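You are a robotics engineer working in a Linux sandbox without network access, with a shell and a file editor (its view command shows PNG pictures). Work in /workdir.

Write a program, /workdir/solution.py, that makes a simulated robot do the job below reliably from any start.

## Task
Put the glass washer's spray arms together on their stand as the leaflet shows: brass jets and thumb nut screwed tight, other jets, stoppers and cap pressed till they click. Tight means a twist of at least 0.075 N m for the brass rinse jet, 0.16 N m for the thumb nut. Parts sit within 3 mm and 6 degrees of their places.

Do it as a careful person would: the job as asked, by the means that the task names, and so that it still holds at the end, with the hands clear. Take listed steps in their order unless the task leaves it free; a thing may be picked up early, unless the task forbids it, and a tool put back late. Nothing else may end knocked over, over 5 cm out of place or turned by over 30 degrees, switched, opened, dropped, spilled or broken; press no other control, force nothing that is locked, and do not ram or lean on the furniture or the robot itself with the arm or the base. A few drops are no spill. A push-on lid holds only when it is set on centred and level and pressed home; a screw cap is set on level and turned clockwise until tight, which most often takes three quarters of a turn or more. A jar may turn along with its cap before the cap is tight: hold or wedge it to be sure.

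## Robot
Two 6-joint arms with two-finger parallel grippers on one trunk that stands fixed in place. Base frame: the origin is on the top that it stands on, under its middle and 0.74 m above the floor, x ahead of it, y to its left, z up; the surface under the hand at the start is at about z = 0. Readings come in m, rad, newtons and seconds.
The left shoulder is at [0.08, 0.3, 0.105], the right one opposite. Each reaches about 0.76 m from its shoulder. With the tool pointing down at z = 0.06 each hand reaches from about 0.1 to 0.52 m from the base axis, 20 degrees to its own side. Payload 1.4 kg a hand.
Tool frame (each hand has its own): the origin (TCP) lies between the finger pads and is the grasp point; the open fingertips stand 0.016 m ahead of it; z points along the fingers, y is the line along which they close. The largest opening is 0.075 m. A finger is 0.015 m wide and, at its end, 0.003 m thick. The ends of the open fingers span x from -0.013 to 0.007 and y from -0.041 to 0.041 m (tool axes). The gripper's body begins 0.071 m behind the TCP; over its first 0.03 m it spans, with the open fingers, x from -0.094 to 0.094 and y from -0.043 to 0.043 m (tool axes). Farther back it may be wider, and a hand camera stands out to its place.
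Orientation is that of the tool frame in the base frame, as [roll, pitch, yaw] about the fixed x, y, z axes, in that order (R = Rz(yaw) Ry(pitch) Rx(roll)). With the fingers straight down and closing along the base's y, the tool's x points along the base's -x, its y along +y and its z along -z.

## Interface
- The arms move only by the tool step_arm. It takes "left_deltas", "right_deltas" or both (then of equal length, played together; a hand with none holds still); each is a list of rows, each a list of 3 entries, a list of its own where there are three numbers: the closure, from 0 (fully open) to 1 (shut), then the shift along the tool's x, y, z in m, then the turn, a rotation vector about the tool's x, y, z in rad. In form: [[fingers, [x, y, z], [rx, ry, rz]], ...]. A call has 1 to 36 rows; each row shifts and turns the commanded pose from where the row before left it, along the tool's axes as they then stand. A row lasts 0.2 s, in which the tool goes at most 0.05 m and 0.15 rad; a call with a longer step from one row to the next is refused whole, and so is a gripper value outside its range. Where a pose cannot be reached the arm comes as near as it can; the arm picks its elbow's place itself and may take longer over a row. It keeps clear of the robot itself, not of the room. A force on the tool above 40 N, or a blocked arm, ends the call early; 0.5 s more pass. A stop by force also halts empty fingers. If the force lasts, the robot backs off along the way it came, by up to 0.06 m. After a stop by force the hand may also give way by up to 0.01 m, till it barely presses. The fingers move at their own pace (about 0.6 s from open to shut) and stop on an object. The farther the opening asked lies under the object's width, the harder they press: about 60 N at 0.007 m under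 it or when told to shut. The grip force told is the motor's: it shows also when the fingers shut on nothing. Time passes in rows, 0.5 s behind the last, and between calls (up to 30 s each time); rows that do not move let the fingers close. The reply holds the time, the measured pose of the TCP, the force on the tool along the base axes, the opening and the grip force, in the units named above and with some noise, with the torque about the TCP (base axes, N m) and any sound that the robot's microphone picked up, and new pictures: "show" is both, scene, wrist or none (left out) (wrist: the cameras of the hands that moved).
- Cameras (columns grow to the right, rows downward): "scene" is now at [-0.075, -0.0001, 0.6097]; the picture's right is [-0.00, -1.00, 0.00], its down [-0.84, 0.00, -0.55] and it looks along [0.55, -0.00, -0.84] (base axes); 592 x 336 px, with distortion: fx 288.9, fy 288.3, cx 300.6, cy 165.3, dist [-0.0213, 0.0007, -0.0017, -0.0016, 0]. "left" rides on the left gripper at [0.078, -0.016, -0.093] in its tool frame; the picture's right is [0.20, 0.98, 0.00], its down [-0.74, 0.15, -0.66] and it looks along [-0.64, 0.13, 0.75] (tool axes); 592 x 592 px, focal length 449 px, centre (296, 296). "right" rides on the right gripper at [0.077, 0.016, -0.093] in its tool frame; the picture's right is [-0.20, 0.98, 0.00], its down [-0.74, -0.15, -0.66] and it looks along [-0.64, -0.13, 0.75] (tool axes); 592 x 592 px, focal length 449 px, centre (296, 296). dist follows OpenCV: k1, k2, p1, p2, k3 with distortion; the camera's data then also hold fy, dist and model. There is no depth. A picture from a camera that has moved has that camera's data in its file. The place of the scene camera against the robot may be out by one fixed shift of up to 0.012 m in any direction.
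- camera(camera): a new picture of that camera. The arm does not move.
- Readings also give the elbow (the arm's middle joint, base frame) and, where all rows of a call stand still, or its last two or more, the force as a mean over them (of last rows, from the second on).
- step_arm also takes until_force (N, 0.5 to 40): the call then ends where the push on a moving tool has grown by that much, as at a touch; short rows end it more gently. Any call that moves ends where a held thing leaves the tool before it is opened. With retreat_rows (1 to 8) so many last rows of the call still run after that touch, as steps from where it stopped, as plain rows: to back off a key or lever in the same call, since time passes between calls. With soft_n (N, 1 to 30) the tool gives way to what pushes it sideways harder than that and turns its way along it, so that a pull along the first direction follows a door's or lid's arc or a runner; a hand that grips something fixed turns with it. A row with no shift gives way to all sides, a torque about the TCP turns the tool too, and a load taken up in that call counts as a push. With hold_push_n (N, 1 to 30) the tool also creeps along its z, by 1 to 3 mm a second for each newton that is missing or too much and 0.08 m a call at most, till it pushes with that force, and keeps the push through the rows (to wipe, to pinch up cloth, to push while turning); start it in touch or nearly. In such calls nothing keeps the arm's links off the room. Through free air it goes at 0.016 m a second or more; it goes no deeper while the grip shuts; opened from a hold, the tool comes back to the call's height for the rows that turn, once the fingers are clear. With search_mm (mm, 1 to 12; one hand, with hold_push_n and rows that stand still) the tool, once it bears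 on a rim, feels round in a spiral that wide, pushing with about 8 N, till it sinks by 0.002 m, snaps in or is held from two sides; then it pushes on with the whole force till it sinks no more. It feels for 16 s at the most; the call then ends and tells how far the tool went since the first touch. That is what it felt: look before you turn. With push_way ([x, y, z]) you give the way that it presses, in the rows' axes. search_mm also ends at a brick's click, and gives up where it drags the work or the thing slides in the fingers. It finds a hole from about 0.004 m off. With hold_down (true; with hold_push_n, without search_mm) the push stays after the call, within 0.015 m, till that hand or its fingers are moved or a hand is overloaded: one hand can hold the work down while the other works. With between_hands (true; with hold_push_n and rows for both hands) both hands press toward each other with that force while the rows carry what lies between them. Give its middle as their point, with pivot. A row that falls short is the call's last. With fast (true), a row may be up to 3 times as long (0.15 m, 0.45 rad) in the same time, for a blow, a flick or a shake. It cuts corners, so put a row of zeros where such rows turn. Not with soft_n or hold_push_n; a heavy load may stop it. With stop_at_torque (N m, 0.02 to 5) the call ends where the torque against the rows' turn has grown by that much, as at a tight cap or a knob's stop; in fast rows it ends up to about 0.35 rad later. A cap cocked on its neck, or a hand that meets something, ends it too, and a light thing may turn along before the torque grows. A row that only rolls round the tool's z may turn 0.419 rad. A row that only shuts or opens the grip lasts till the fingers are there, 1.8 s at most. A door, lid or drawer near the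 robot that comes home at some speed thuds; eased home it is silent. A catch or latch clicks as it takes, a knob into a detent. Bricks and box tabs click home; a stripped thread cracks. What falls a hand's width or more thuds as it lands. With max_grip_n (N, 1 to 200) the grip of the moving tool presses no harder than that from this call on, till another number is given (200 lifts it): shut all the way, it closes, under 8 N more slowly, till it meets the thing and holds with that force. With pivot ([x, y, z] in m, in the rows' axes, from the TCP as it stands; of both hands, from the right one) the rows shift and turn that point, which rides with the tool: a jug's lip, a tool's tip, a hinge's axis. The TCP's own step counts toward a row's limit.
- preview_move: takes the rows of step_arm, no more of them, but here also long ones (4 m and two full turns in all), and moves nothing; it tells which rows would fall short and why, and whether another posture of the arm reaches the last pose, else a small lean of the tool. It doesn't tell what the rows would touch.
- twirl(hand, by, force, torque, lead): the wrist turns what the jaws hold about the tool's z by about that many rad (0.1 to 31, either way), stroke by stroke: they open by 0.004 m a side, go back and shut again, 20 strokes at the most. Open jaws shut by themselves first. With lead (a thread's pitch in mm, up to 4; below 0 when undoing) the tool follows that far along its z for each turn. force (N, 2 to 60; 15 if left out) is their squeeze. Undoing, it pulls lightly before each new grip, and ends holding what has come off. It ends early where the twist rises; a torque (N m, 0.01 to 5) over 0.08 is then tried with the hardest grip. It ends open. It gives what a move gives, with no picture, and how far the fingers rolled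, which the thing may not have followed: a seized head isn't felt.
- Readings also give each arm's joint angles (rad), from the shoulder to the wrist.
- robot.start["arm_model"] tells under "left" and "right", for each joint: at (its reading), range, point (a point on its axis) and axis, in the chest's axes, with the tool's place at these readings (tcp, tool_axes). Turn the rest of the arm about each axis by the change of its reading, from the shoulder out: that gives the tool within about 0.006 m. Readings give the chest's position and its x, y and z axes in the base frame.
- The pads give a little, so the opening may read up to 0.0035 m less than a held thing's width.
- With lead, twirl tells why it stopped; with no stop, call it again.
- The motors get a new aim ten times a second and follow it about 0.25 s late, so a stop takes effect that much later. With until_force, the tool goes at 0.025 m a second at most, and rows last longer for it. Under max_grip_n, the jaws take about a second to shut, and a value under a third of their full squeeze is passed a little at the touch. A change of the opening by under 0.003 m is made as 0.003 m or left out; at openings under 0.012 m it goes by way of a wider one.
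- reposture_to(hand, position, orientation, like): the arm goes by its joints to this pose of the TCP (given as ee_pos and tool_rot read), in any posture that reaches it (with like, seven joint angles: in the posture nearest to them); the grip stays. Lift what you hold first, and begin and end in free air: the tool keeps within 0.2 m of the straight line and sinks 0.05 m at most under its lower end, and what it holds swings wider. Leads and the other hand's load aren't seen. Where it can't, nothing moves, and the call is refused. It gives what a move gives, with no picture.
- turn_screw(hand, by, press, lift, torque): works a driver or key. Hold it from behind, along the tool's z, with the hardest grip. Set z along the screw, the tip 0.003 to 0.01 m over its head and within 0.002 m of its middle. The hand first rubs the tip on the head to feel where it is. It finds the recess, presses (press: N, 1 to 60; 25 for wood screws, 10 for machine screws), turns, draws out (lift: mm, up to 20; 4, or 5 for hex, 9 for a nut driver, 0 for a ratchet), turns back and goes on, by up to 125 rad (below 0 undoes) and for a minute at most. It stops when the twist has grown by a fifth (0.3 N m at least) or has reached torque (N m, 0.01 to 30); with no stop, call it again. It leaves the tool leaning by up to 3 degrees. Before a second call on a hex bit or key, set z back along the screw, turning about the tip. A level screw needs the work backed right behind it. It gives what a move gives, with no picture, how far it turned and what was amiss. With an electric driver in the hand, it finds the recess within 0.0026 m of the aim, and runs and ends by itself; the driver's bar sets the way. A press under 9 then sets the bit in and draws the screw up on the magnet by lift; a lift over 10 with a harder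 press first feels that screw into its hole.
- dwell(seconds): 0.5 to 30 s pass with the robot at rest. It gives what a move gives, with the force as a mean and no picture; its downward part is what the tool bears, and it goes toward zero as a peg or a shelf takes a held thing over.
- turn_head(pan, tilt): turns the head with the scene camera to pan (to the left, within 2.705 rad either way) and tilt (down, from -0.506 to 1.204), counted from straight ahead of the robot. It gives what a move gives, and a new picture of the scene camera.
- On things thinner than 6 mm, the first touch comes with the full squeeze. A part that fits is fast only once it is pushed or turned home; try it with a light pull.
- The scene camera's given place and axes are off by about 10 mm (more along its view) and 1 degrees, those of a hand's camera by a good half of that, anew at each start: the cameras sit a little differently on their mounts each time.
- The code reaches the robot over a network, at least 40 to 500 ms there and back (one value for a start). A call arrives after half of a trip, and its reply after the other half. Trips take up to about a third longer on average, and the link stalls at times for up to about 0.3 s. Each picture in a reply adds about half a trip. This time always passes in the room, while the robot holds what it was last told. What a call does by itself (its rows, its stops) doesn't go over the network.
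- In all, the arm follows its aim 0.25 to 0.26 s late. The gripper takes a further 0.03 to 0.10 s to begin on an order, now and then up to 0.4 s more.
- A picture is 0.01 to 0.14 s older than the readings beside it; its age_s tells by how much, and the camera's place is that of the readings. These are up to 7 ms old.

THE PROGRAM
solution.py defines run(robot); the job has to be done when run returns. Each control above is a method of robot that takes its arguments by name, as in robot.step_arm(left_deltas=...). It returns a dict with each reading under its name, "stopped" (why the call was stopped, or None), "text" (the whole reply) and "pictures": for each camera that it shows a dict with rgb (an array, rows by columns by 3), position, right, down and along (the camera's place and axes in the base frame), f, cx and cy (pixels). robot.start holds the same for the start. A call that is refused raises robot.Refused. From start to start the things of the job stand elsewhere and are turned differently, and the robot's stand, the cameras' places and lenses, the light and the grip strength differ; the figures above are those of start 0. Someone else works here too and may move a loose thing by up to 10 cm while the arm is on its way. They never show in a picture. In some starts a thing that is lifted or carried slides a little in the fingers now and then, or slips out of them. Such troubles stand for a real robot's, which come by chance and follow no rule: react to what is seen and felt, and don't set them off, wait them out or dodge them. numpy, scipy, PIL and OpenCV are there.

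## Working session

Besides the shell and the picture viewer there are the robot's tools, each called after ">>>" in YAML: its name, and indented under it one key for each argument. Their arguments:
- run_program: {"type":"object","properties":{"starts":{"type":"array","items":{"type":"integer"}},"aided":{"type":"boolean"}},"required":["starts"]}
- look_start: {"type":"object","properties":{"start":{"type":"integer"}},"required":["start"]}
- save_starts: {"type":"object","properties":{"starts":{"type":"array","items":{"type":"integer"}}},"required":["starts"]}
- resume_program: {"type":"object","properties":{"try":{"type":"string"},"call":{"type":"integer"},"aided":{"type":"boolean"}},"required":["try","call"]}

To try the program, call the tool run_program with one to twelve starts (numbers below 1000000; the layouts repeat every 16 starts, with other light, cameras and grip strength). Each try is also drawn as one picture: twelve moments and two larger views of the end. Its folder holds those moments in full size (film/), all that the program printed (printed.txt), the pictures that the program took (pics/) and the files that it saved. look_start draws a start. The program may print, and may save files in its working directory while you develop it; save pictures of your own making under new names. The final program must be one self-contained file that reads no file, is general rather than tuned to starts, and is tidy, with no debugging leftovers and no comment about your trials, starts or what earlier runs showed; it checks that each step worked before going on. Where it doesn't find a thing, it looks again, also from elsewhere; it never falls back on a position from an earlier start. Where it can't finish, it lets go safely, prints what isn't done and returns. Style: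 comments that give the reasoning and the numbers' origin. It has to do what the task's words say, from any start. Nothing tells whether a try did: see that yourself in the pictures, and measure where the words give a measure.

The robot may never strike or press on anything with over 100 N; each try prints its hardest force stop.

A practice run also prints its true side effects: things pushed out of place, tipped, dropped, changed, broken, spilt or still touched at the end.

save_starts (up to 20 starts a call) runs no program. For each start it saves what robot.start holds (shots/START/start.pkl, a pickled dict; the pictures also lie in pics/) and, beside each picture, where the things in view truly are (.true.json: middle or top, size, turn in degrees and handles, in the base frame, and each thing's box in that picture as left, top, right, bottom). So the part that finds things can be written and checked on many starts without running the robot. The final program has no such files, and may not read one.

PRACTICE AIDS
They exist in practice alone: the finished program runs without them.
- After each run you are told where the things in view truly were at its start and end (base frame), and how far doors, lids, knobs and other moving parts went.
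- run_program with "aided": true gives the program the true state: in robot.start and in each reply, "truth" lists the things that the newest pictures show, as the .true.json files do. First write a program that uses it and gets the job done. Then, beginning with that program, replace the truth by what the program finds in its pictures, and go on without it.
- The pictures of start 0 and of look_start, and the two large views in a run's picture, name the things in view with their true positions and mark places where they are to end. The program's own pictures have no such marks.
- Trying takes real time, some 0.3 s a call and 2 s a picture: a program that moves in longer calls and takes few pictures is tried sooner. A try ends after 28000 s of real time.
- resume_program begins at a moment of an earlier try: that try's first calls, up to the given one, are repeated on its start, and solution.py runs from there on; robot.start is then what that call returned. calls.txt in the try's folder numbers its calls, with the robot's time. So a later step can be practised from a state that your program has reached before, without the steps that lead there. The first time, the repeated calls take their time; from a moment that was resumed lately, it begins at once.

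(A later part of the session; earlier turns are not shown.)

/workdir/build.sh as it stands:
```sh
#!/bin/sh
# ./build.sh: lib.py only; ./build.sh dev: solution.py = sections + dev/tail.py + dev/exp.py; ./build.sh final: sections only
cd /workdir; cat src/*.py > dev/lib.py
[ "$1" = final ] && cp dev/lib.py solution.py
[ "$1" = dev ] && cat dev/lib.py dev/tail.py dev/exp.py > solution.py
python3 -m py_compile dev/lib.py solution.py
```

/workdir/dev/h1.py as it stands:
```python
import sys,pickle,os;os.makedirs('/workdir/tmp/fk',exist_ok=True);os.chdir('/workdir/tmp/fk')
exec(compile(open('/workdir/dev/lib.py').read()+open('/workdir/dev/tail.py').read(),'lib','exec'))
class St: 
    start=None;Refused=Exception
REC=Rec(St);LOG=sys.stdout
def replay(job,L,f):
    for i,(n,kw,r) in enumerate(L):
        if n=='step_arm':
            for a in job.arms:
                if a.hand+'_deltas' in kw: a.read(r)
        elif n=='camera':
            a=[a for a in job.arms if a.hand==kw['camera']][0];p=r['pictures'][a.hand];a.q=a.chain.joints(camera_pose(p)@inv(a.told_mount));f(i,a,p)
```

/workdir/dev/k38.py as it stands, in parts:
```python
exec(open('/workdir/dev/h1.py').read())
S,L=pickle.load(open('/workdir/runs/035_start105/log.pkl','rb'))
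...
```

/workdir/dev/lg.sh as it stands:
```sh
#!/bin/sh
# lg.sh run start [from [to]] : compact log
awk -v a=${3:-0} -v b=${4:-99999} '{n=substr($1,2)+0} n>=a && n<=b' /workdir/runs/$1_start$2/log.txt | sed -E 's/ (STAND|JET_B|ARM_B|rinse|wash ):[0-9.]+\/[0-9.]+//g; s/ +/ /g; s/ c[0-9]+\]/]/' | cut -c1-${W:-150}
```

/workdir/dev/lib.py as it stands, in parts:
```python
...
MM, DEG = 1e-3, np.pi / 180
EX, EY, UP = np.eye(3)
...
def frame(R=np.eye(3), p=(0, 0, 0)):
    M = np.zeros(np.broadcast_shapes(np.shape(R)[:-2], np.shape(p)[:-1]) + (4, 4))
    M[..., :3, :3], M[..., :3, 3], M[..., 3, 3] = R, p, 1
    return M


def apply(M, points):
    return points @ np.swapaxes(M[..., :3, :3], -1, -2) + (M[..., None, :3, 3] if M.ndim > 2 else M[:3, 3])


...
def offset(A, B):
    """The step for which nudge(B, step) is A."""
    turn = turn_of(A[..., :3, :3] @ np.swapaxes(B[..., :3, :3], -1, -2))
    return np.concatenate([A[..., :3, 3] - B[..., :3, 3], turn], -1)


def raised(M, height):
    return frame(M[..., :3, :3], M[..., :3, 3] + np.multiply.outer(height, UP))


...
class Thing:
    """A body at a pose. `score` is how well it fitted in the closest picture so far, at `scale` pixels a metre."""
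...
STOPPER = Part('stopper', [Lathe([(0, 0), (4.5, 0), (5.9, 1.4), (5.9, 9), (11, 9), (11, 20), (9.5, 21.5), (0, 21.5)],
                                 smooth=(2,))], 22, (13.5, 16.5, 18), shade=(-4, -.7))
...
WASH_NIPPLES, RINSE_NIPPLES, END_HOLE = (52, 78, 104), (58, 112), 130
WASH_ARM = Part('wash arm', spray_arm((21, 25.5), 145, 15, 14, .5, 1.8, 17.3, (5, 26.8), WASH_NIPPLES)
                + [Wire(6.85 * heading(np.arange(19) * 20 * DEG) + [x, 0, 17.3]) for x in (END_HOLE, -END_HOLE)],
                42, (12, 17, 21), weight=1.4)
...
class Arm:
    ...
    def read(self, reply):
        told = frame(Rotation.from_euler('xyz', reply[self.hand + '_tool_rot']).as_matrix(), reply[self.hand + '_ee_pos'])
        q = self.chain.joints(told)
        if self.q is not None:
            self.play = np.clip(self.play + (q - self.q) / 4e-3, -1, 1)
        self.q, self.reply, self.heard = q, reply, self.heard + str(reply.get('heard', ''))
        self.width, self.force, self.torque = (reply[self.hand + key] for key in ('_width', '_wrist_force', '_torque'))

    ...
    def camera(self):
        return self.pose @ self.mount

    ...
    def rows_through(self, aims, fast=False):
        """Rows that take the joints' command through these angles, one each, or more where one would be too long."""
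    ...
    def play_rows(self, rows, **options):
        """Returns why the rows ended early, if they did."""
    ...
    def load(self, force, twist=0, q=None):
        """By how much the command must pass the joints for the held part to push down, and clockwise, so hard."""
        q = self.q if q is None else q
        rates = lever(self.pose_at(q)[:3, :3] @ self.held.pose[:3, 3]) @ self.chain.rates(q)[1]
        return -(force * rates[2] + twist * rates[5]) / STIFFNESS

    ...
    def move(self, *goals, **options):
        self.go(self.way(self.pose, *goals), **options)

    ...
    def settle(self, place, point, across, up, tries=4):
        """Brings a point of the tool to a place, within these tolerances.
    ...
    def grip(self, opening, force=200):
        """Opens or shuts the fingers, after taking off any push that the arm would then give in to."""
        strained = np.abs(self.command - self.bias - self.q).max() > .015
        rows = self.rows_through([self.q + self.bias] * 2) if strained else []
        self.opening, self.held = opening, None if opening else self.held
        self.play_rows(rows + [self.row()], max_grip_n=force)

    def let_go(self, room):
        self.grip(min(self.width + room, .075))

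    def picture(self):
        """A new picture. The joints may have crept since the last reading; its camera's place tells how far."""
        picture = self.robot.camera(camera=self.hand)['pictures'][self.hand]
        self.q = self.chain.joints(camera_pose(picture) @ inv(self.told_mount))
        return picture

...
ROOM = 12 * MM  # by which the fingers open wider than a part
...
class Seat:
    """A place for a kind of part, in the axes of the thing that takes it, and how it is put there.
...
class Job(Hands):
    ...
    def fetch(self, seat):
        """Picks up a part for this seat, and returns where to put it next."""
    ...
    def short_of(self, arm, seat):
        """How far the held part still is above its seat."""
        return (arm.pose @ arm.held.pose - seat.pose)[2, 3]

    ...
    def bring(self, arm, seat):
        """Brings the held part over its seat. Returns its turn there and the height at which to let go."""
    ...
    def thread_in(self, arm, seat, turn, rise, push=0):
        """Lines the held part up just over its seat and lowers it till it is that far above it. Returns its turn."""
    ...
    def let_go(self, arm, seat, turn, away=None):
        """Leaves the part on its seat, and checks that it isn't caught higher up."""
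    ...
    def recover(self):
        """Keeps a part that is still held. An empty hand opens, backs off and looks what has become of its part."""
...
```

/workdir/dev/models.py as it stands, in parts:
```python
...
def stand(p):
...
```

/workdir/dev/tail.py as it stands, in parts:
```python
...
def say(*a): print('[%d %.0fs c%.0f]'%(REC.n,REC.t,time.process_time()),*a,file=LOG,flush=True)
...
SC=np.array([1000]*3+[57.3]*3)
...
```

View /workdir/tmp/m1.png

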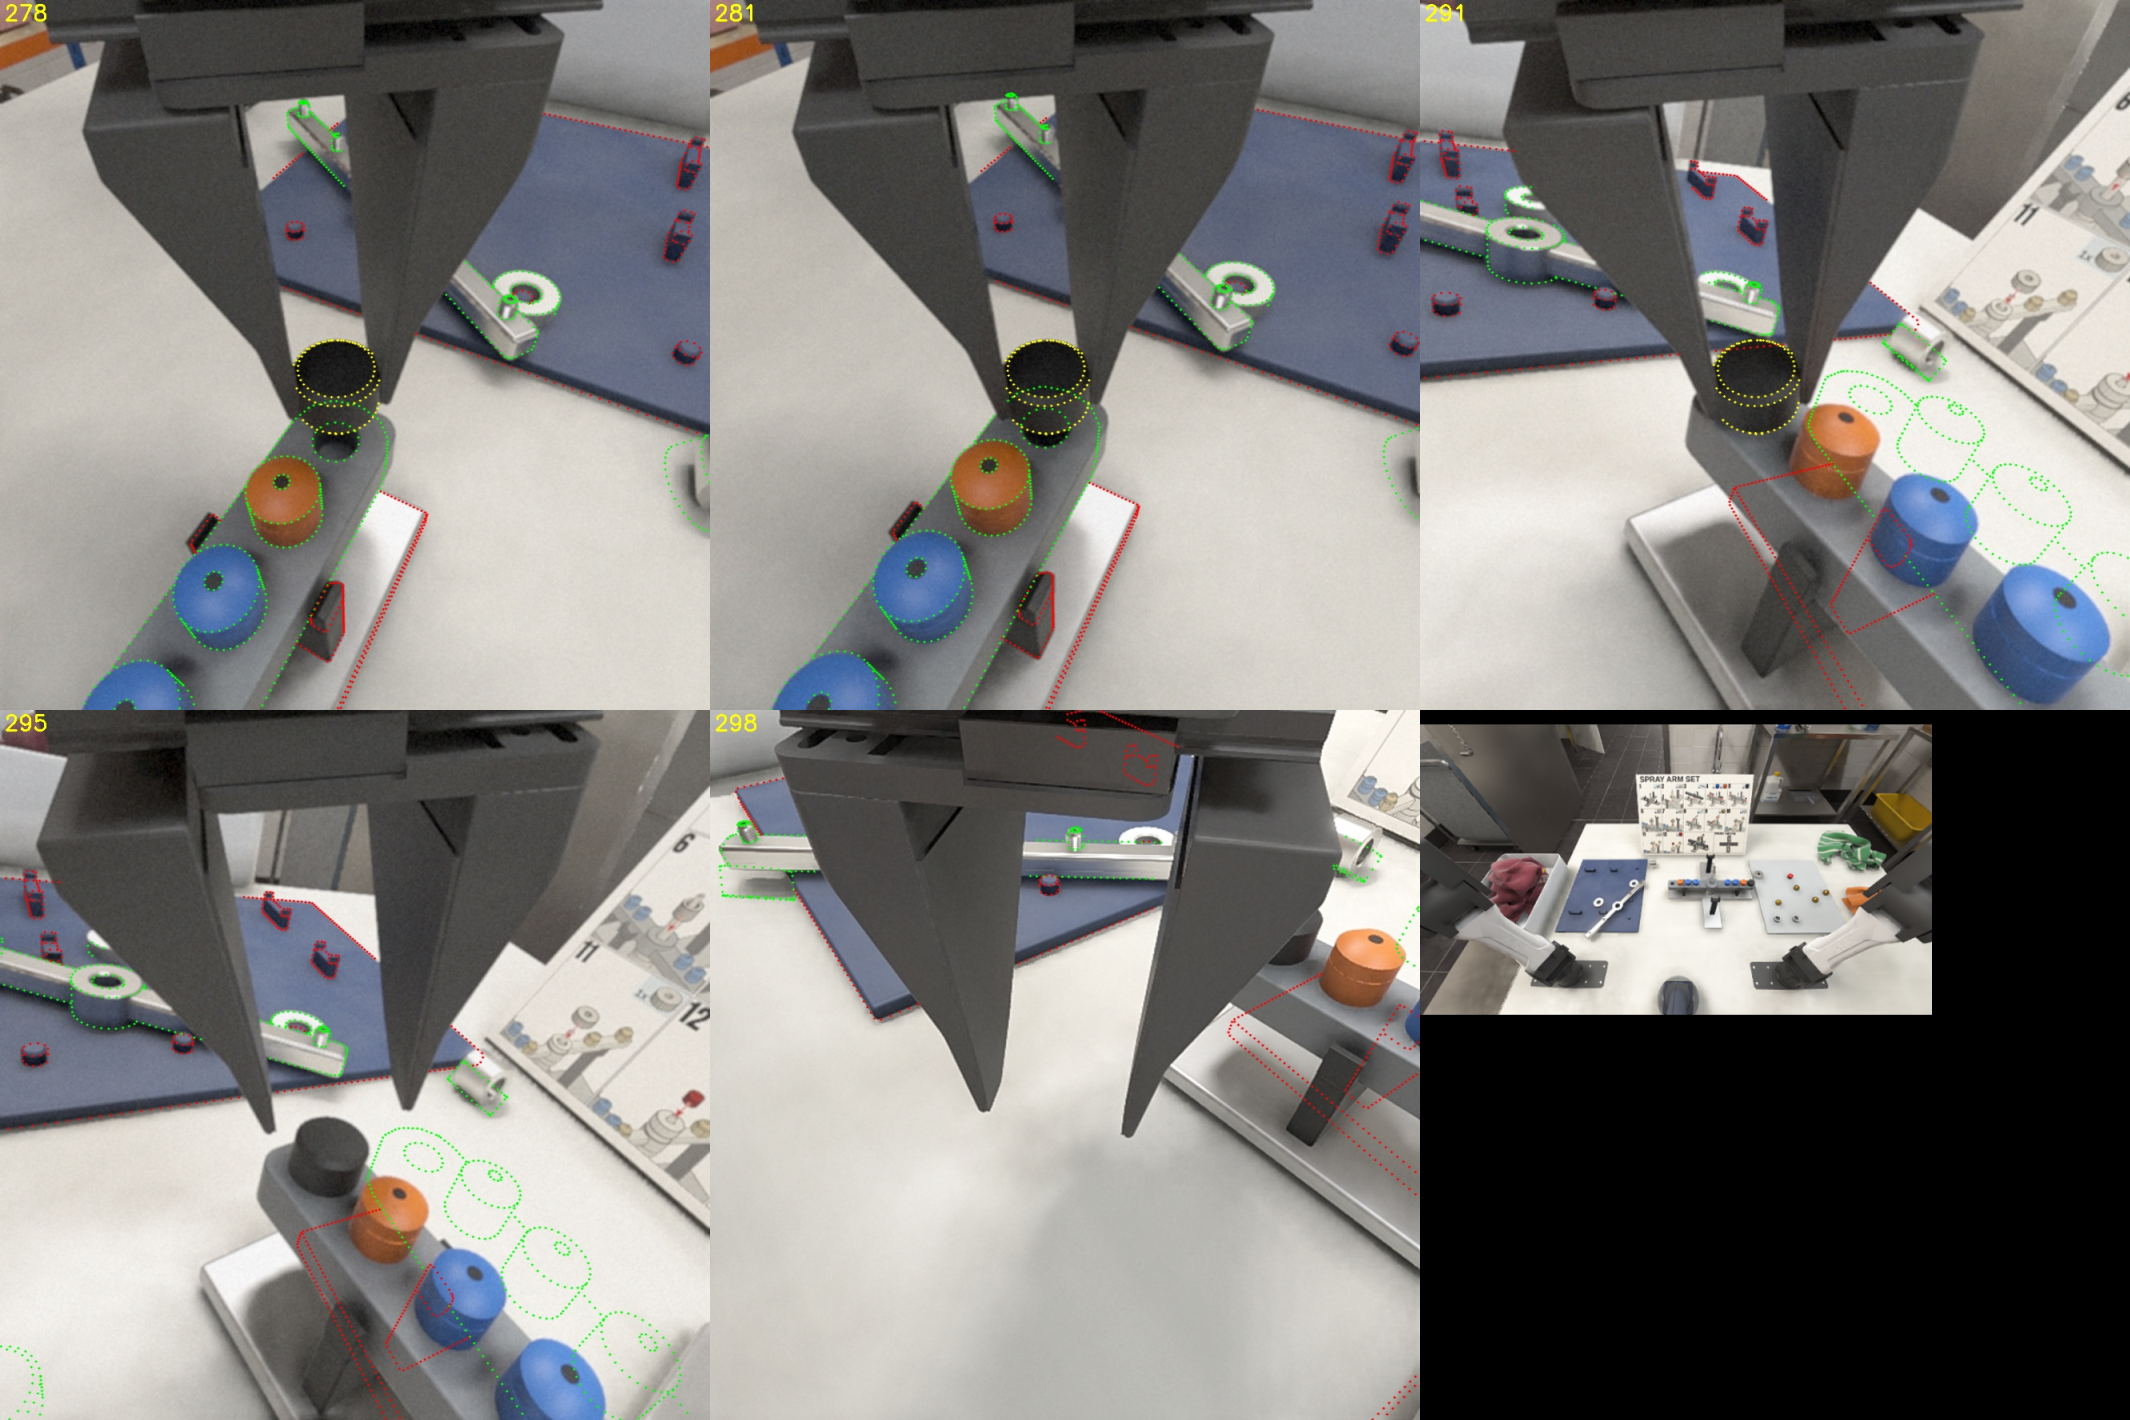

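```bash
cd /workdir; ls runs/035_start107/ck_* | head -30 | tr '\n' ' '; W=130 dev/lg.sh 035 107 180 275 | grep -E "plan|down|SETB|placed|turned|arrived .*cost|miss" ; cat dev/tail.py
```

```text
runs/035_start107/ck_115_blue_jet.pkl runs/035_start107/ck_135_blue_jet.pkl runs/035_start107/ck_151_blue_jet.pkl runs/035_start107/ck_168_orange_jet.pkl runs/035_start107/ck_187_orange_jet.pkl runs/035_start107/ck_254_stopper.pkl runs/035_start107/ck_274_stopper.pkl runs/035_start107/ck_313_sleeve.pkl runs/035_start107/ck_333_ring.pkl runs/035_start107/ck_350_rinse_arm.pkl runs/035_start107/ck_37_ring.pkl runs/035_start107/ck_404_brass_jet.pkl runs/035_start107/ck_462_brass_jet.pkl runs/035_start107/ck_513_brass_jet.pkl runs/035_start107/ck_627_brass_jet.pkl runs/035_start107/ck_646_ring.pkl runs/035_start107/ck_65_wash_arm.pkl runs/035_start107/ck_725_thumb_nut.pkl runs/035_start107/ck_756_red_cap.pkl runs/035_start107/ck_84_blue_jet.pkl [181 496s] miss [-0.32 0.52] 3.1
[182 499s] down [ 0.5 0.1 2.1 0.3 -0.6 -0.2]
[187 505s] placed z 56.1 0.82
[187 505s] plan stopper(163,-328,14 t0 s0.00) 0.0 right press
[192 526s] arrived [ 3.1 1.7 -0.2 0.6 -0.5 -0.1] cost 0.32 rise 0
[196 531s] miss [-0.88 -1.74] 5.3
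[199 535s] miss [0.75 0.18] 2.7
[200 538s] down [ 1.5 1.2 9.5 0.6 -1.6 0.3]
[201 542s] turned on 60 [-1.8 0.7 8.1 -0.2 0.6 -0.7]
[201 542s] SETBACK the stopper does not go on
[202 549s] arrived [-0.3 1.4 -0.1 -0.1 0.1 -0.3] cost 2.54 rise 0
[208 557s] miss [-0.45 -0.48] 1.2
[209 561s] down [ 0.6 0.9 1.2 0.1 -0.4 -0. ]
[215 568s] SETBACK the stopper does not click
[216 573s] arrived [-1.2 2. 0.6 0.1 0.3 -0.4] cost 2.28 rise 0
[219 576s] miss [-0.98 -1.04] 3.0
[223 583s] miss [-0.82 -0.38] 2.9
[224 587s] down [ 1.7 0.7 2.4 0.2 -0.7 -0.2]
[230 594s] SETBACK the stopper does not click
[234 607s] down [-0.5 0.1 0.1 -0. -0.1 -0. ] cost 0.00 tilt 0
[237 610s] plan stopper(160,10,10 t0 s0.53) 0.0 right press
[243 636s] arrived [ 1.6 2.8 -1. -0. -0.6 0.3] cost 1.45 rise 0
[246 640s] miss [-0.62 -0.31] 3.2
[247 643s] down [ 0.7 0. 0.6 0.1 -0.4 0.3]
[254 652s] placed z 47.0 0.59
[254 652s] plan stopper(457,-413,17 t0 s0.00) 0.0 right press
[260 677s] arrived [ 1.4 -2.3 -0.2 -0. 0.7 0.1] cost 0.17 rise 0
[267 686s] miss [ 0.07 -0.38] 3.9
[268 690s] down [ 1.6 1.8 8.5 1.3 -0.9 0.1]
[269 694s] turned on 60 [-3. -0.3 -0.3 -0.9 1.3 -0.8]
[274 699s] placed z 46.1 0.52
[274 699s] plan sleeve(263,81,10 t0 s0.00) 0.0 right slip
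# ---- development only
import pickle,io,time,os,sys,traceback
np.set_printoptions(suppress=True,linewidth=200,precision=2)
G=globals();KEEP=True
class Pk(pickle.Pickler):
    def persistent_id(s,o):
        if isinstance(o,Rec): return 'robot'
        if isinstance(o,(type,Body)):
            for n,x in G.items():
                if x is o and (isinstance(o,Body) or o.__module__==Body.__module__): return n
class Un(pickle.Unpickler):
    def persistent_load(s,n): return REC if n=='robot' else G[n]
class Rec:
    def __init__(s,robot): s.robot,s.start,s.Refused,s.n,s.log,s.t=robot,robot.start,robot.Refused,0,[],0
    def __getattr__(s,n):
        def f(**k):
            r=getattr(s.robot,n)(**k);s.n+=1;s.t=r.get('time',s.t);s.log.append((n,k,r))
            if r.get('stopped'): say('STOPPED',n,r['stopped'])
            for key in r:
                if 'heard' in key or 'out of reach' in key: say('  >>',key,r[key])
            return r
        return f
def say(*a): print('[%d %.0fs c%.0f]'%(REC.n,REC.t,time.process_time()),*a,file=LOG,flush=True)
def save(job,name):
    with open('ck_%d_%s.pkl'%(REC.n,name.replace(' ','_')),'wb') as f: Pk(f).dump((job,REC.n,REC.start))
def load(path):
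    job,REC.n,REC.start=Un(open(path,'rb')).load();return job
def overlay(v,things,k=1,gap=5):
    im=cv2.resize((255*(v.rgb[:,:,::-1]/255.)**.75).astype(np.uint8),None,fx=k,fy=k,interpolation=cv2.INTER_CUBIC)
    for t,col,oth in things:
        for p in v.draw(*v.edges(t.kind,t.pose,gap,oth),t.pose)[1]: cv2.circle(im,tuple((((p+.5)*k-.5)*8).astype(int)),7,col,-1,cv2.LINE_AA,3)
    return np.ascontiguousarray(im[::-1,::-1])
def nm(t): return getattr(t.kind,'name',None) or [n for n,x in G.items() if x is t.kind][0]
def desc(t): return '%s(%d,%d,%d t%d s%.2f)'%(nm(t),*t.middle*1000,np.degrees(np.arccos(np.clip(t.pose[2,2],-1,1))),t.score)
SC=np.array([1000]*3+[57.3]*3)
_look=Hands.look
def look(self,arm,*a,**k):
    p0=arm.pose_at(arm.angles);a0=arm.angles;before=set(self.world.things);v=_look(self,arm,*a,**k);w=self.world
    o='look %s d=%s'%(arm.hand[0],(offset(arm.pose_at(a0),p0)*SC).round(1))+' '+' '.join('%s:%.2f/%.2f'%(nm(t)[:5],f.score,f.all_round) for t,f in v.fits.items() if f.score and t.kind.radius>.05)
    if arm.held: h=arm.held;o+=' HELD %.2f p%s ax%s'%(h.score,(h.pose[:3,3]*1000).round(1),(h.pose[:3,2]).round(3))
    o+=''.join(' +'+desc(t) for t in w.things if t not in before)+''.join(' -'+desc(t) for t in before if t not in w.slots)
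    say(o);free=v.free;v.free=np.ones_like(free)
    L=[(t,(0,255,0) if isinstance(t.kind,Part) else (0,0,255),w.in_front(v,t.middle,t.kind.radius,t)+arm.fingers()) for t in v.fits if t in w.slots]
    if arm.held: L.append((Thing(arm.held.kind,arm.pose@arm.held.pose),(0,255,255),arm.fingers()))
    im=overlay(v,L,1.5);v.free=free;cv2.putText(im,str(REC.n),(5,25),0,.9,(0,255,255),2);cv2.imwrite('v%03d.jpg'%REC.n,im);return v
Hands.look=look
_follow=Arm.follow;MOVES=[]
def follow(self,path,pace=.015,free=True,**k):
    q=self.timed(path,pace,k.get('fast',False));b=self.bias;r=_follow(self,path,pace,free,**k)
    if free and not r: MOVES.append((REC.n,self.hand,q,self.angles,b))
    return r
Arm.follow=follow
real_run=run
def run(robot):
    global REC,LOG
    REC=Rec(robot);LOG=open('log.txt','w')
    try: experiment(REC)
    except Exception: traceback.print_exc(file=LOG);traceback.print_exc(limit=-2)
    finally:
        say('end');pickle.dump(MOVES,open('moves.pkl','wb'));pickle.dump((REC.start,[(n,k,{a:({c:{x:y for x,y in p.items() if x!='rgb' or KEEP} for c,p in b.items()} if a=='pictures' else b) for a,b in r.items()}) for n,k,r in REC.log]),open('log.pkl','wb'))
```

```bash
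cd /workdir; cat > dev/exp.py <<'E'
def experiment(robot):
    job=load('/workdir/runs/035_start107/ck_187_orange_jet.pkl');w=job.world
    wash=[t for t in w.built if t.kind is WASH_ARM][0];seat=Seat(STOPPER,'press',wash,(END_HOLE,0,8.5),9,9);out=[]
    job.fetch(seat);arm=job.busy
    for _ in range(3):
        try: turn=job.thread_in(arm,seat,job.bring(arm,seat)[0],0);break
        except Setback as e: say(e);job.recover()
    def shot(name):
        p=arm.picture();out.append((name,p,arm.camera,arm.pose,wash.pose,w.stand.pose,robot.camera(camera='scene')['pictures']['scene']));pickle.dump(out,open('shots.pkl','wb'))
    def ramp(name,pushes):
        slack,load_,before,start=arm.command,arm.load(1),0,arm.pose;arm.heard='';shot(name+'0')
        for push in pushes:
            tr=arm.play_rows(arm.rows_through(slack+np.outer([(before+push)/2,push,push],load_)));before=push
            say('pressed',push,'%.1f'%(job.short_of(arm,seat)*1000),arm.heard,arm.force,(offset(arm.pose,start)*SC).round(1));shot(name+str(push))
            if tr or 'snap' in arm.heard: break
        arm.play_rows(arm.rows_through([(arm.command+slack)/2,slack]));return 'snap' in arm.heard
    if ramp('grip',(10,17,22)): return
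    pose=arm.pose;arm.let_go(.8*ROOM)
    tip=np.array([1.5,0,16])*MM;top=apply(seat.pose,(STOPPER.height+1.2*MM)*UP)
    goal=frame(pose[:3,:3],top-pose[:3,:3]@tip)
    arm.move(raised(goal,5*MM));arm.grip(0);arm.held=Thing(STOPPER,inv(goal)@raised(seat.pose,1.2*MM))
    arm.settle(top+3*MM*UP,tip,1.5*MM,1.5*MM);arm.move(goal,pace=.005,free=False);say('down',(offset(arm.pose,goal)*SC).round(1))
    ramp('tip',(17,22,27,31,36,40))
E
./build.sh dev
```

```text
(no output)
```

>>> resume_program:
  try: "035_start107"
  call: 187

```text
start 107: the program ran to its end; ended at 557 s after 40 calls; force stops 0; side effects: wa plug0 is still touched; wa jet3 does not stay where it was left; wa jet0 does not stay where it was left; wa jet2 does not stay where it was left; wa wash does not stay where it was left; picture: runs/036_start107/film.png
truly, at the start (base frame, m): spray arm stand middle [0.302, -0.106, 0.074], turned -87.0 degrees; bearing ring middle [0.211, 0.111, 0.009], turned -17.0 degrees; bearing ring middle [0.278, 0.207, 0.013], turned -12.0 degrees; bearing ring middle [0.273, 0.082, 0.005], turned -127.0 degrees; spacer sleeve middle [0.434, 0.188, 0.019], turned -155.0 degrees; wash arm middle [0.325, 0.335, 0.032], turned 0.0 degrees; rinse arm middle [0.248, 0.177, 0.021], turned 84.0 degrees; wash jet middle [0.421, -0.48, 0.017], turned -11.0 degrees; wash jet middle [0.392, -0.305, 0.017], turned 133.0 degrees; wash jet middle [0.328, -0.302, 0.017], turned -159.0 degrees; wash jet middle [0.365, -0.37, 0.017], turned -90.0 degrees; drive jet middle [0.324, -0.377, 0.017], turned 5.0 degrees; end stopper middle [0.178, -0.326, 0.019], turned -74.0 degrees; end stopper middle [0.468, -0.413, 0.019], turned -85.0 degrees; brass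 rinse jet middle [0.244, -0.371, 0.017], turned -120.0 degrees; brass rinse jet middle [0.302, -0.338, 0.017], turned 178.0 degrees
truly, at the end (base frame, m): spray arm stand middle [0.302, -0.106, 0.074], turned -87.0 degrees; bearing ring middle [0.278, 0.207, 0.013], turned -13.0 degrees; bearing ring middle [0.273, 0.082, 0.005], turned -127.0 degrees; spacer sleeve middle [0.434, 0.188, 0.019], turned -155.0 degrees; wash arm middle [0.302, -0.106, 0.06], turned -87.0 degrees; rinse arm middle [0.248, 0.177, 0.021], turned 84.0 degrees; drive jet middle [0.297, -0.003, 0.081], turned 15.0 degrees; wash jet middle [0.305, -0.185, 0.067], turned -148.0 degrees; wash jet middle [0.3, -0.055, 0.077], turned -118.0 degrees; wash jet middle [0.299, -0.029, 0.079], turned 2.0 degrees; wash jet middle [0.304, -0.159, 0.069], turned -96.0 degrees; drive jet middle [0.307, -0.211, 0.065], turned -138.0 degrees; end stopper middle [0.308, -0.236, 0.056], turned -58.0 degrees; end stopper middle [0.468, -0.413, 0.019], turned -85.0 degrees; brass rinse jet middle [0.244, -0.371, 0.017], turned -120.0 degrees; brass rinse jet middle [0.302, -0.338, 0.017], turned 178.0 degrees
```

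```bash
cd /workdir; W=160 dev/lg.sh 036 107 | grep -v "look r"; cat > dev/k39.py <<'E'
exec(open('/workdir/dev/h1.py').read())
import sys
out=pickle.load(open('/workdir/runs/%s/shots.pkl'%sys.argv[1],'rb'));ims=[];sc=[]
for name,p,cam,pose,wash,stand,scene in out:
    im=np.ascontiguousarray(p['rgb'][::-1,::-1,::-1])[180:560,110:490].copy();cv2.putText(im,name,(5,25),0,.9,(0,255,255),2);ims.append(im)
    s=cv2.resize(scene['rgb'][130:225,285:380+20,::-1],(380,314),interpolation=cv2.INTER_CUBIC);sc.append(s)
n=5
while len(ims)%n: ims.append(ims[0]*0);sc.append(sc[0]*0)
cv2.imwrite('/workdir/tmp/m1.png',np.vstack([np.vstack([np.hstack(ims[i:i+n]),np.hstack(sc[i:i+n])]) for i in range(0,len(ims),n)]))
E
python3 dev/k39.py 036_start107
```

```text
[187 0s] plan stopper(163,-328,14 t0 s0.00) 0.0 right press
[188 514s] arrived [ 1.2 0.6 -0.8 0.1 -0. 0.2]
[190 521s] at grasp stopper(165,-325,18 t0 s0.53) [ 1.3 0.9 0.5 0.3 -0.6 -0.4]
[191 522s] width 0.0203 50.9
[192 526s] arrived [ 2.4 1.5 -0.3 0.6 -0.4 0.1] cost 0.48 rise 0
[197 533s] miss [-0.41 -0.03] 3.0
[198 536s] down [ 0.4 0.7 1.7 0.2 -0.3 -0.1]
[201 538s] pressed 10 -0.9 [2.2, 1.0, 9.6] [-1. 0.3 -2.6 0.3 0.1 -0. ]
[204 540s] pressed 17 -2.3 [-1.4, 0.6, 14.6] [-1.7 0.6 -4. 0.5 0.3 -0. ]
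[207 541s] pressed 22 -3.4 [0.8, 0.7, 18.5] [-2.4 0.8 -5.1 0.6 0.5 -0. ]
[215 550s] down [ 1.2 0.2 2.9 -0. -0.8 -0.4]
[218 552s] pressed 17 -0.6 [2.0, 0.6, 16.7] [-2.3 0.2 -4.7 0.2 0.4 0.1]
[221 554s] pressed 22 -1.1 [1.6, -0.1, 19.1] [-2.9 0.2 -5.2 0.2 0.6 0.1]
[224 555s] >> heard snap
[224 555s] pressed 27 -4.2 snap [1.5, -0.7, 22.5] [-4.8 0.2 -8.3 0.1 1.1 0.1]
[227 557s] end
```

View /workdir/tmp/m1.png

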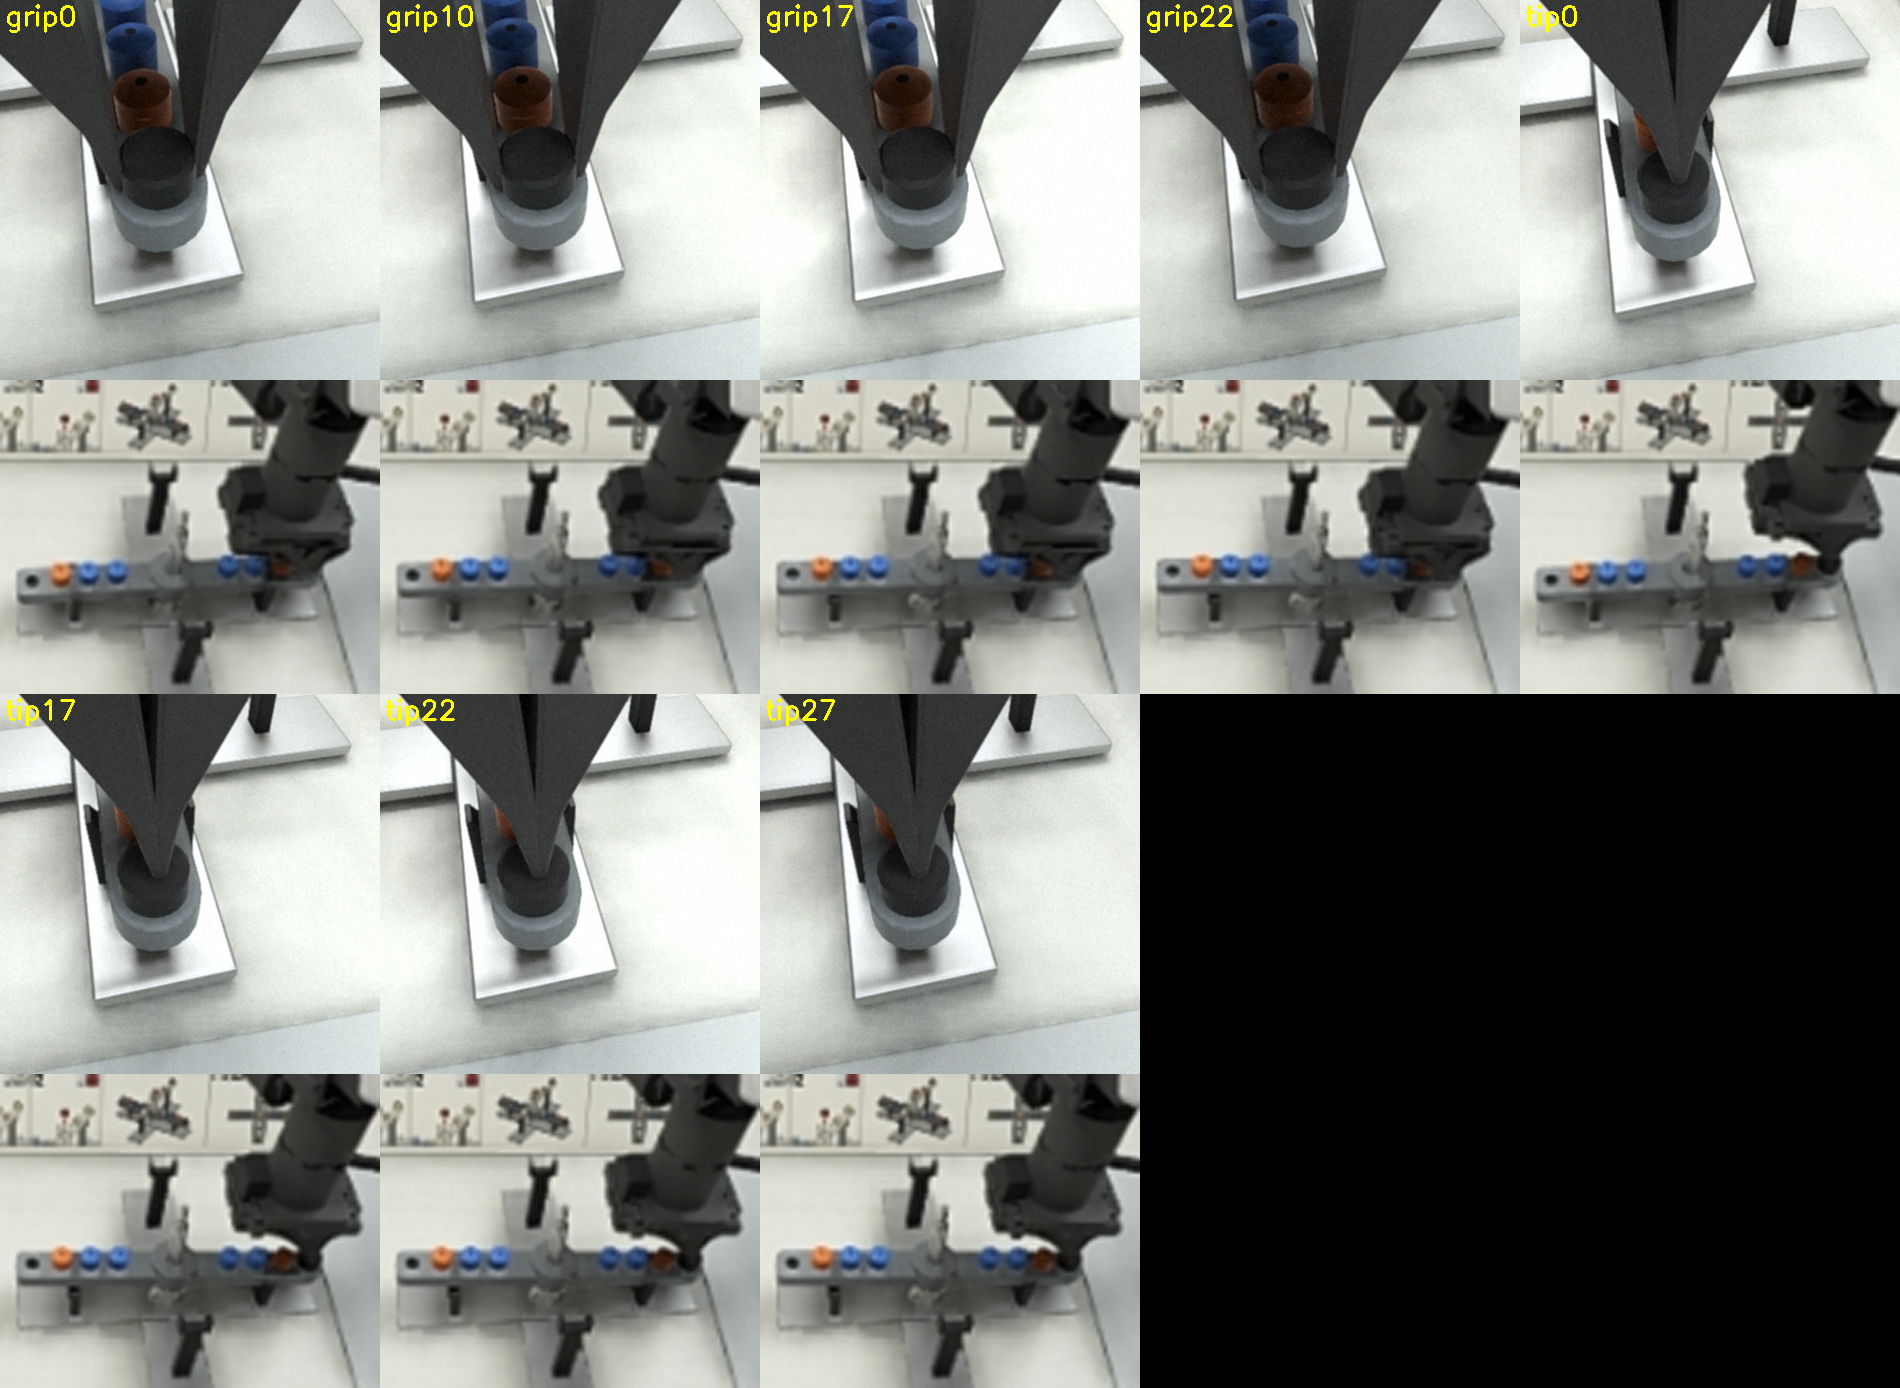

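```bash
cd /workdir; sed -E 's/ +/ /g; s/ c[0-9]+\]/]/' runs/035_start106/log.txt | awk '{n=substr($1,2)+0} n>=240 && n<=350' | grep -E "rinse|plan|SETB" | cut -c1-210 | head -40; grep -h "rinse" runs/035_start106/log.txt | head -20 | sed -E 's/ +/ /g' | cut -c1-200; grep -h arrived runs/03[45]_start*/log.txt | sed -E 's/.*arrived \[ *//; s/\].*//' | awk '{d=sqrt($1*$1+$2*$2+$3*$3); a=sqrt($4*$4+$5*$5+$6*$6); if(d>7||a>3) print d,a}' | sort -n | tail
```

```text
[240 611s] plan sleeve(398,171,18 t0 s0.00) 0.3 left slip
[266 680s] plan ring(269,208,12 t0 s0.00) 0.7 left slip
[268 690s] SETBACK no ring shows there
[269 690s] plan ring(304,222,12 t0 s0.48) 0.7 left slip
[339 1060s] SETBACK no rinse arm is to be seen
[342 1075s] plan rinse arm(260,206,21 t0 s0.33) 0.3 left slip
[344 1090s] look l d=[ 1.4 0.6 -2.3 0.2 -0.2 0.1] rinse:0.54/0.51 ARM_B:0.62/0.21 STAND:0.68/0.62 JET_B:0.32/0.07 wash :0.21/0.05
[345 1100s] at grasp rinse arm(256,204,28 t4 s0.33) [ 1.7 0.4 0.1 0.1 -0.2 0.6]
[20 90s c44] look l d=[ 2.9 1.8 2.1 -0.6 -0.7 0. ] ARM_B:0.63/0.49 rinse:0.53/0.32 wash :0.50/0.42
[339 1060s c391] SETBACK no rinse arm is to be seen
[342 1075s c403] plan rinse arm(260,206,21 t0 s0.33) 0.3 left slip
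[344 1090s c410] look l d=[ 1.4 0.6 -2.3 0.2 -0.2 0.1] rinse:0.54/0.51 ARM_B:0.62/0.21 STAND:0.68/0.62 JET_B:0.32/0.07 wash :0.21/0.05
[345 1100s c411] at grasp rinse arm(256,204,28 t4 s0.33) [ 1.7 0.4 0.1 0.1 -0.2 0.6]
[367 1142s c417] look l d=[ 0.4 0.2 0.2 -0.1 -0.1 0.1] rinse:0.59/0.48 wash :0.69/0.51 STAND:0.51/0.40 JET_B:0.54/0.29
[374 1170s c425] look r d=[ 0.3 -0.3 0.4 -0.2 0.1 0. ] STAND:0.71/0.59 wash :0.55/0.14 rinse:0.54/0.47 JET_B:0.59/0.31 HELD 0.68 p[ 4.1 -0. 18.7] ax[-0.01 -0. -1. ]
[378 1177s c426] look r d=[ 0.1 -0.5 -0. -0. 0.1 -0. ] STAND:0.68/0.56 wash :0.54/0.02 rinse:0.58/0.49 JET_B:0.62/0.29 HELD 0.66 p[ 4.2 -0. 18.5] ax[-0.01 -0. -1. ]
[383 1189s c428] look r d=[ 0.7 0.1 -0.1 -0.2 -0.2 -0. ] rinse:0.54/0.38 STAND:0.52/0.48 wash :0.54/0.27 JET_B:0.59/0.49
[385 1200s c430] look r d=[-0.2 0.3 -0.3 0.1 -0.1 0.1] rinse:0.55/0.46 STAND:0.48/0.39 wash :0.73/0.59 ARM_B:0.80/0.75
[417 1298s c432] look r d=[-0.5 -0.8 0.7 -0. 0.2 -0.1] STAND:0.65/0.58 rinse:0.31/0.04 wash :0.56/0.28 JET_B:0.66/0.39
[423 1315s c437] look r d=[-0.1 0. 0.1 0.1 0.1 0.1] rinse:0.47/0.41 STAND:0.54/0.48 wash :0.81/0.07 ARM_B:0.75/0.51 HELD 0.77 p[ 4.3 -0. 19.6] ax[-0.19 0. -0.98]
[426 1320s c438] look r d=[-0.1 -0.2 -0. 0. 0. -0. ] rinse:0.47/0.39 STAND:0.56/0.51 wash :0.79/0.08 ARM_B:0.73/0.42 HELD 0.76 p[ 4.4 -0.1 19.6] ax[-0.19 0. -0.98]
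[431 1333s c439] look r d=[-0.5 1.5 0.9 0.1 0.1 0.1] rinse:0.57/0.54 STAND:0.61/0.58 wash :0.68/0.38 JET_B:0.49/0.31
[433 1342s c441] look r d=[ 0.7 1.5 -1.2 0.1 -0.1 0. ] rinse:0.52/0.47 STAND:0.57/0.51 wash :0.79/0.05 ARM_B:0.65/0.49
[479 1462s c442] look r d=[-0.8 1.1 0.7 0. 0. 0. ] rinse:0.57/0.53 STAND:0.61/0.58 wash :0.69/0.34 JET_B:0.49/0.35
[489 1489s c446] look r d=[-0. 0.3 -0.7 0.1 -0.2 0.1] rinse:0.75/0.15 STAND:0.65/0.54 HELD 0.60 p[ 0.7 -0. 17.6] ax[ 0. -0.01 -1. ]
[491 1492s c446] look r d=[-0. 0.2 -0.1 0. -0.1 0. ] rinse:0.77/0.01 STAND:0.68/0.61 HELD 0.59 p[ 0.7 -0. 17.6] ax[ 0. -0.01 -1. ]
[496 1506s c447] look r d=[-0.1 0. 1.7 0.2 -0.1 -0.1] STAND:0.79/0.73 wash :0.58/0.25 JET_B:0.51/0.32 rinse:0.49/0.02
[499 1517s c449] look r d=[ 0.8 -0.6 -1.4 0.2 0.1 0.1] rinse:0.70/0.20 STAND:0.64/0.53
8.23711 1.14455
8.74128 0.866025
8.82836 0.866025
9.13291 1.24097
9.68814 2.62488
10.0499 1.31909
10.6236 0.591608
10.8009 0.734847
11.1799 1.9
12.2678 1.06771
```

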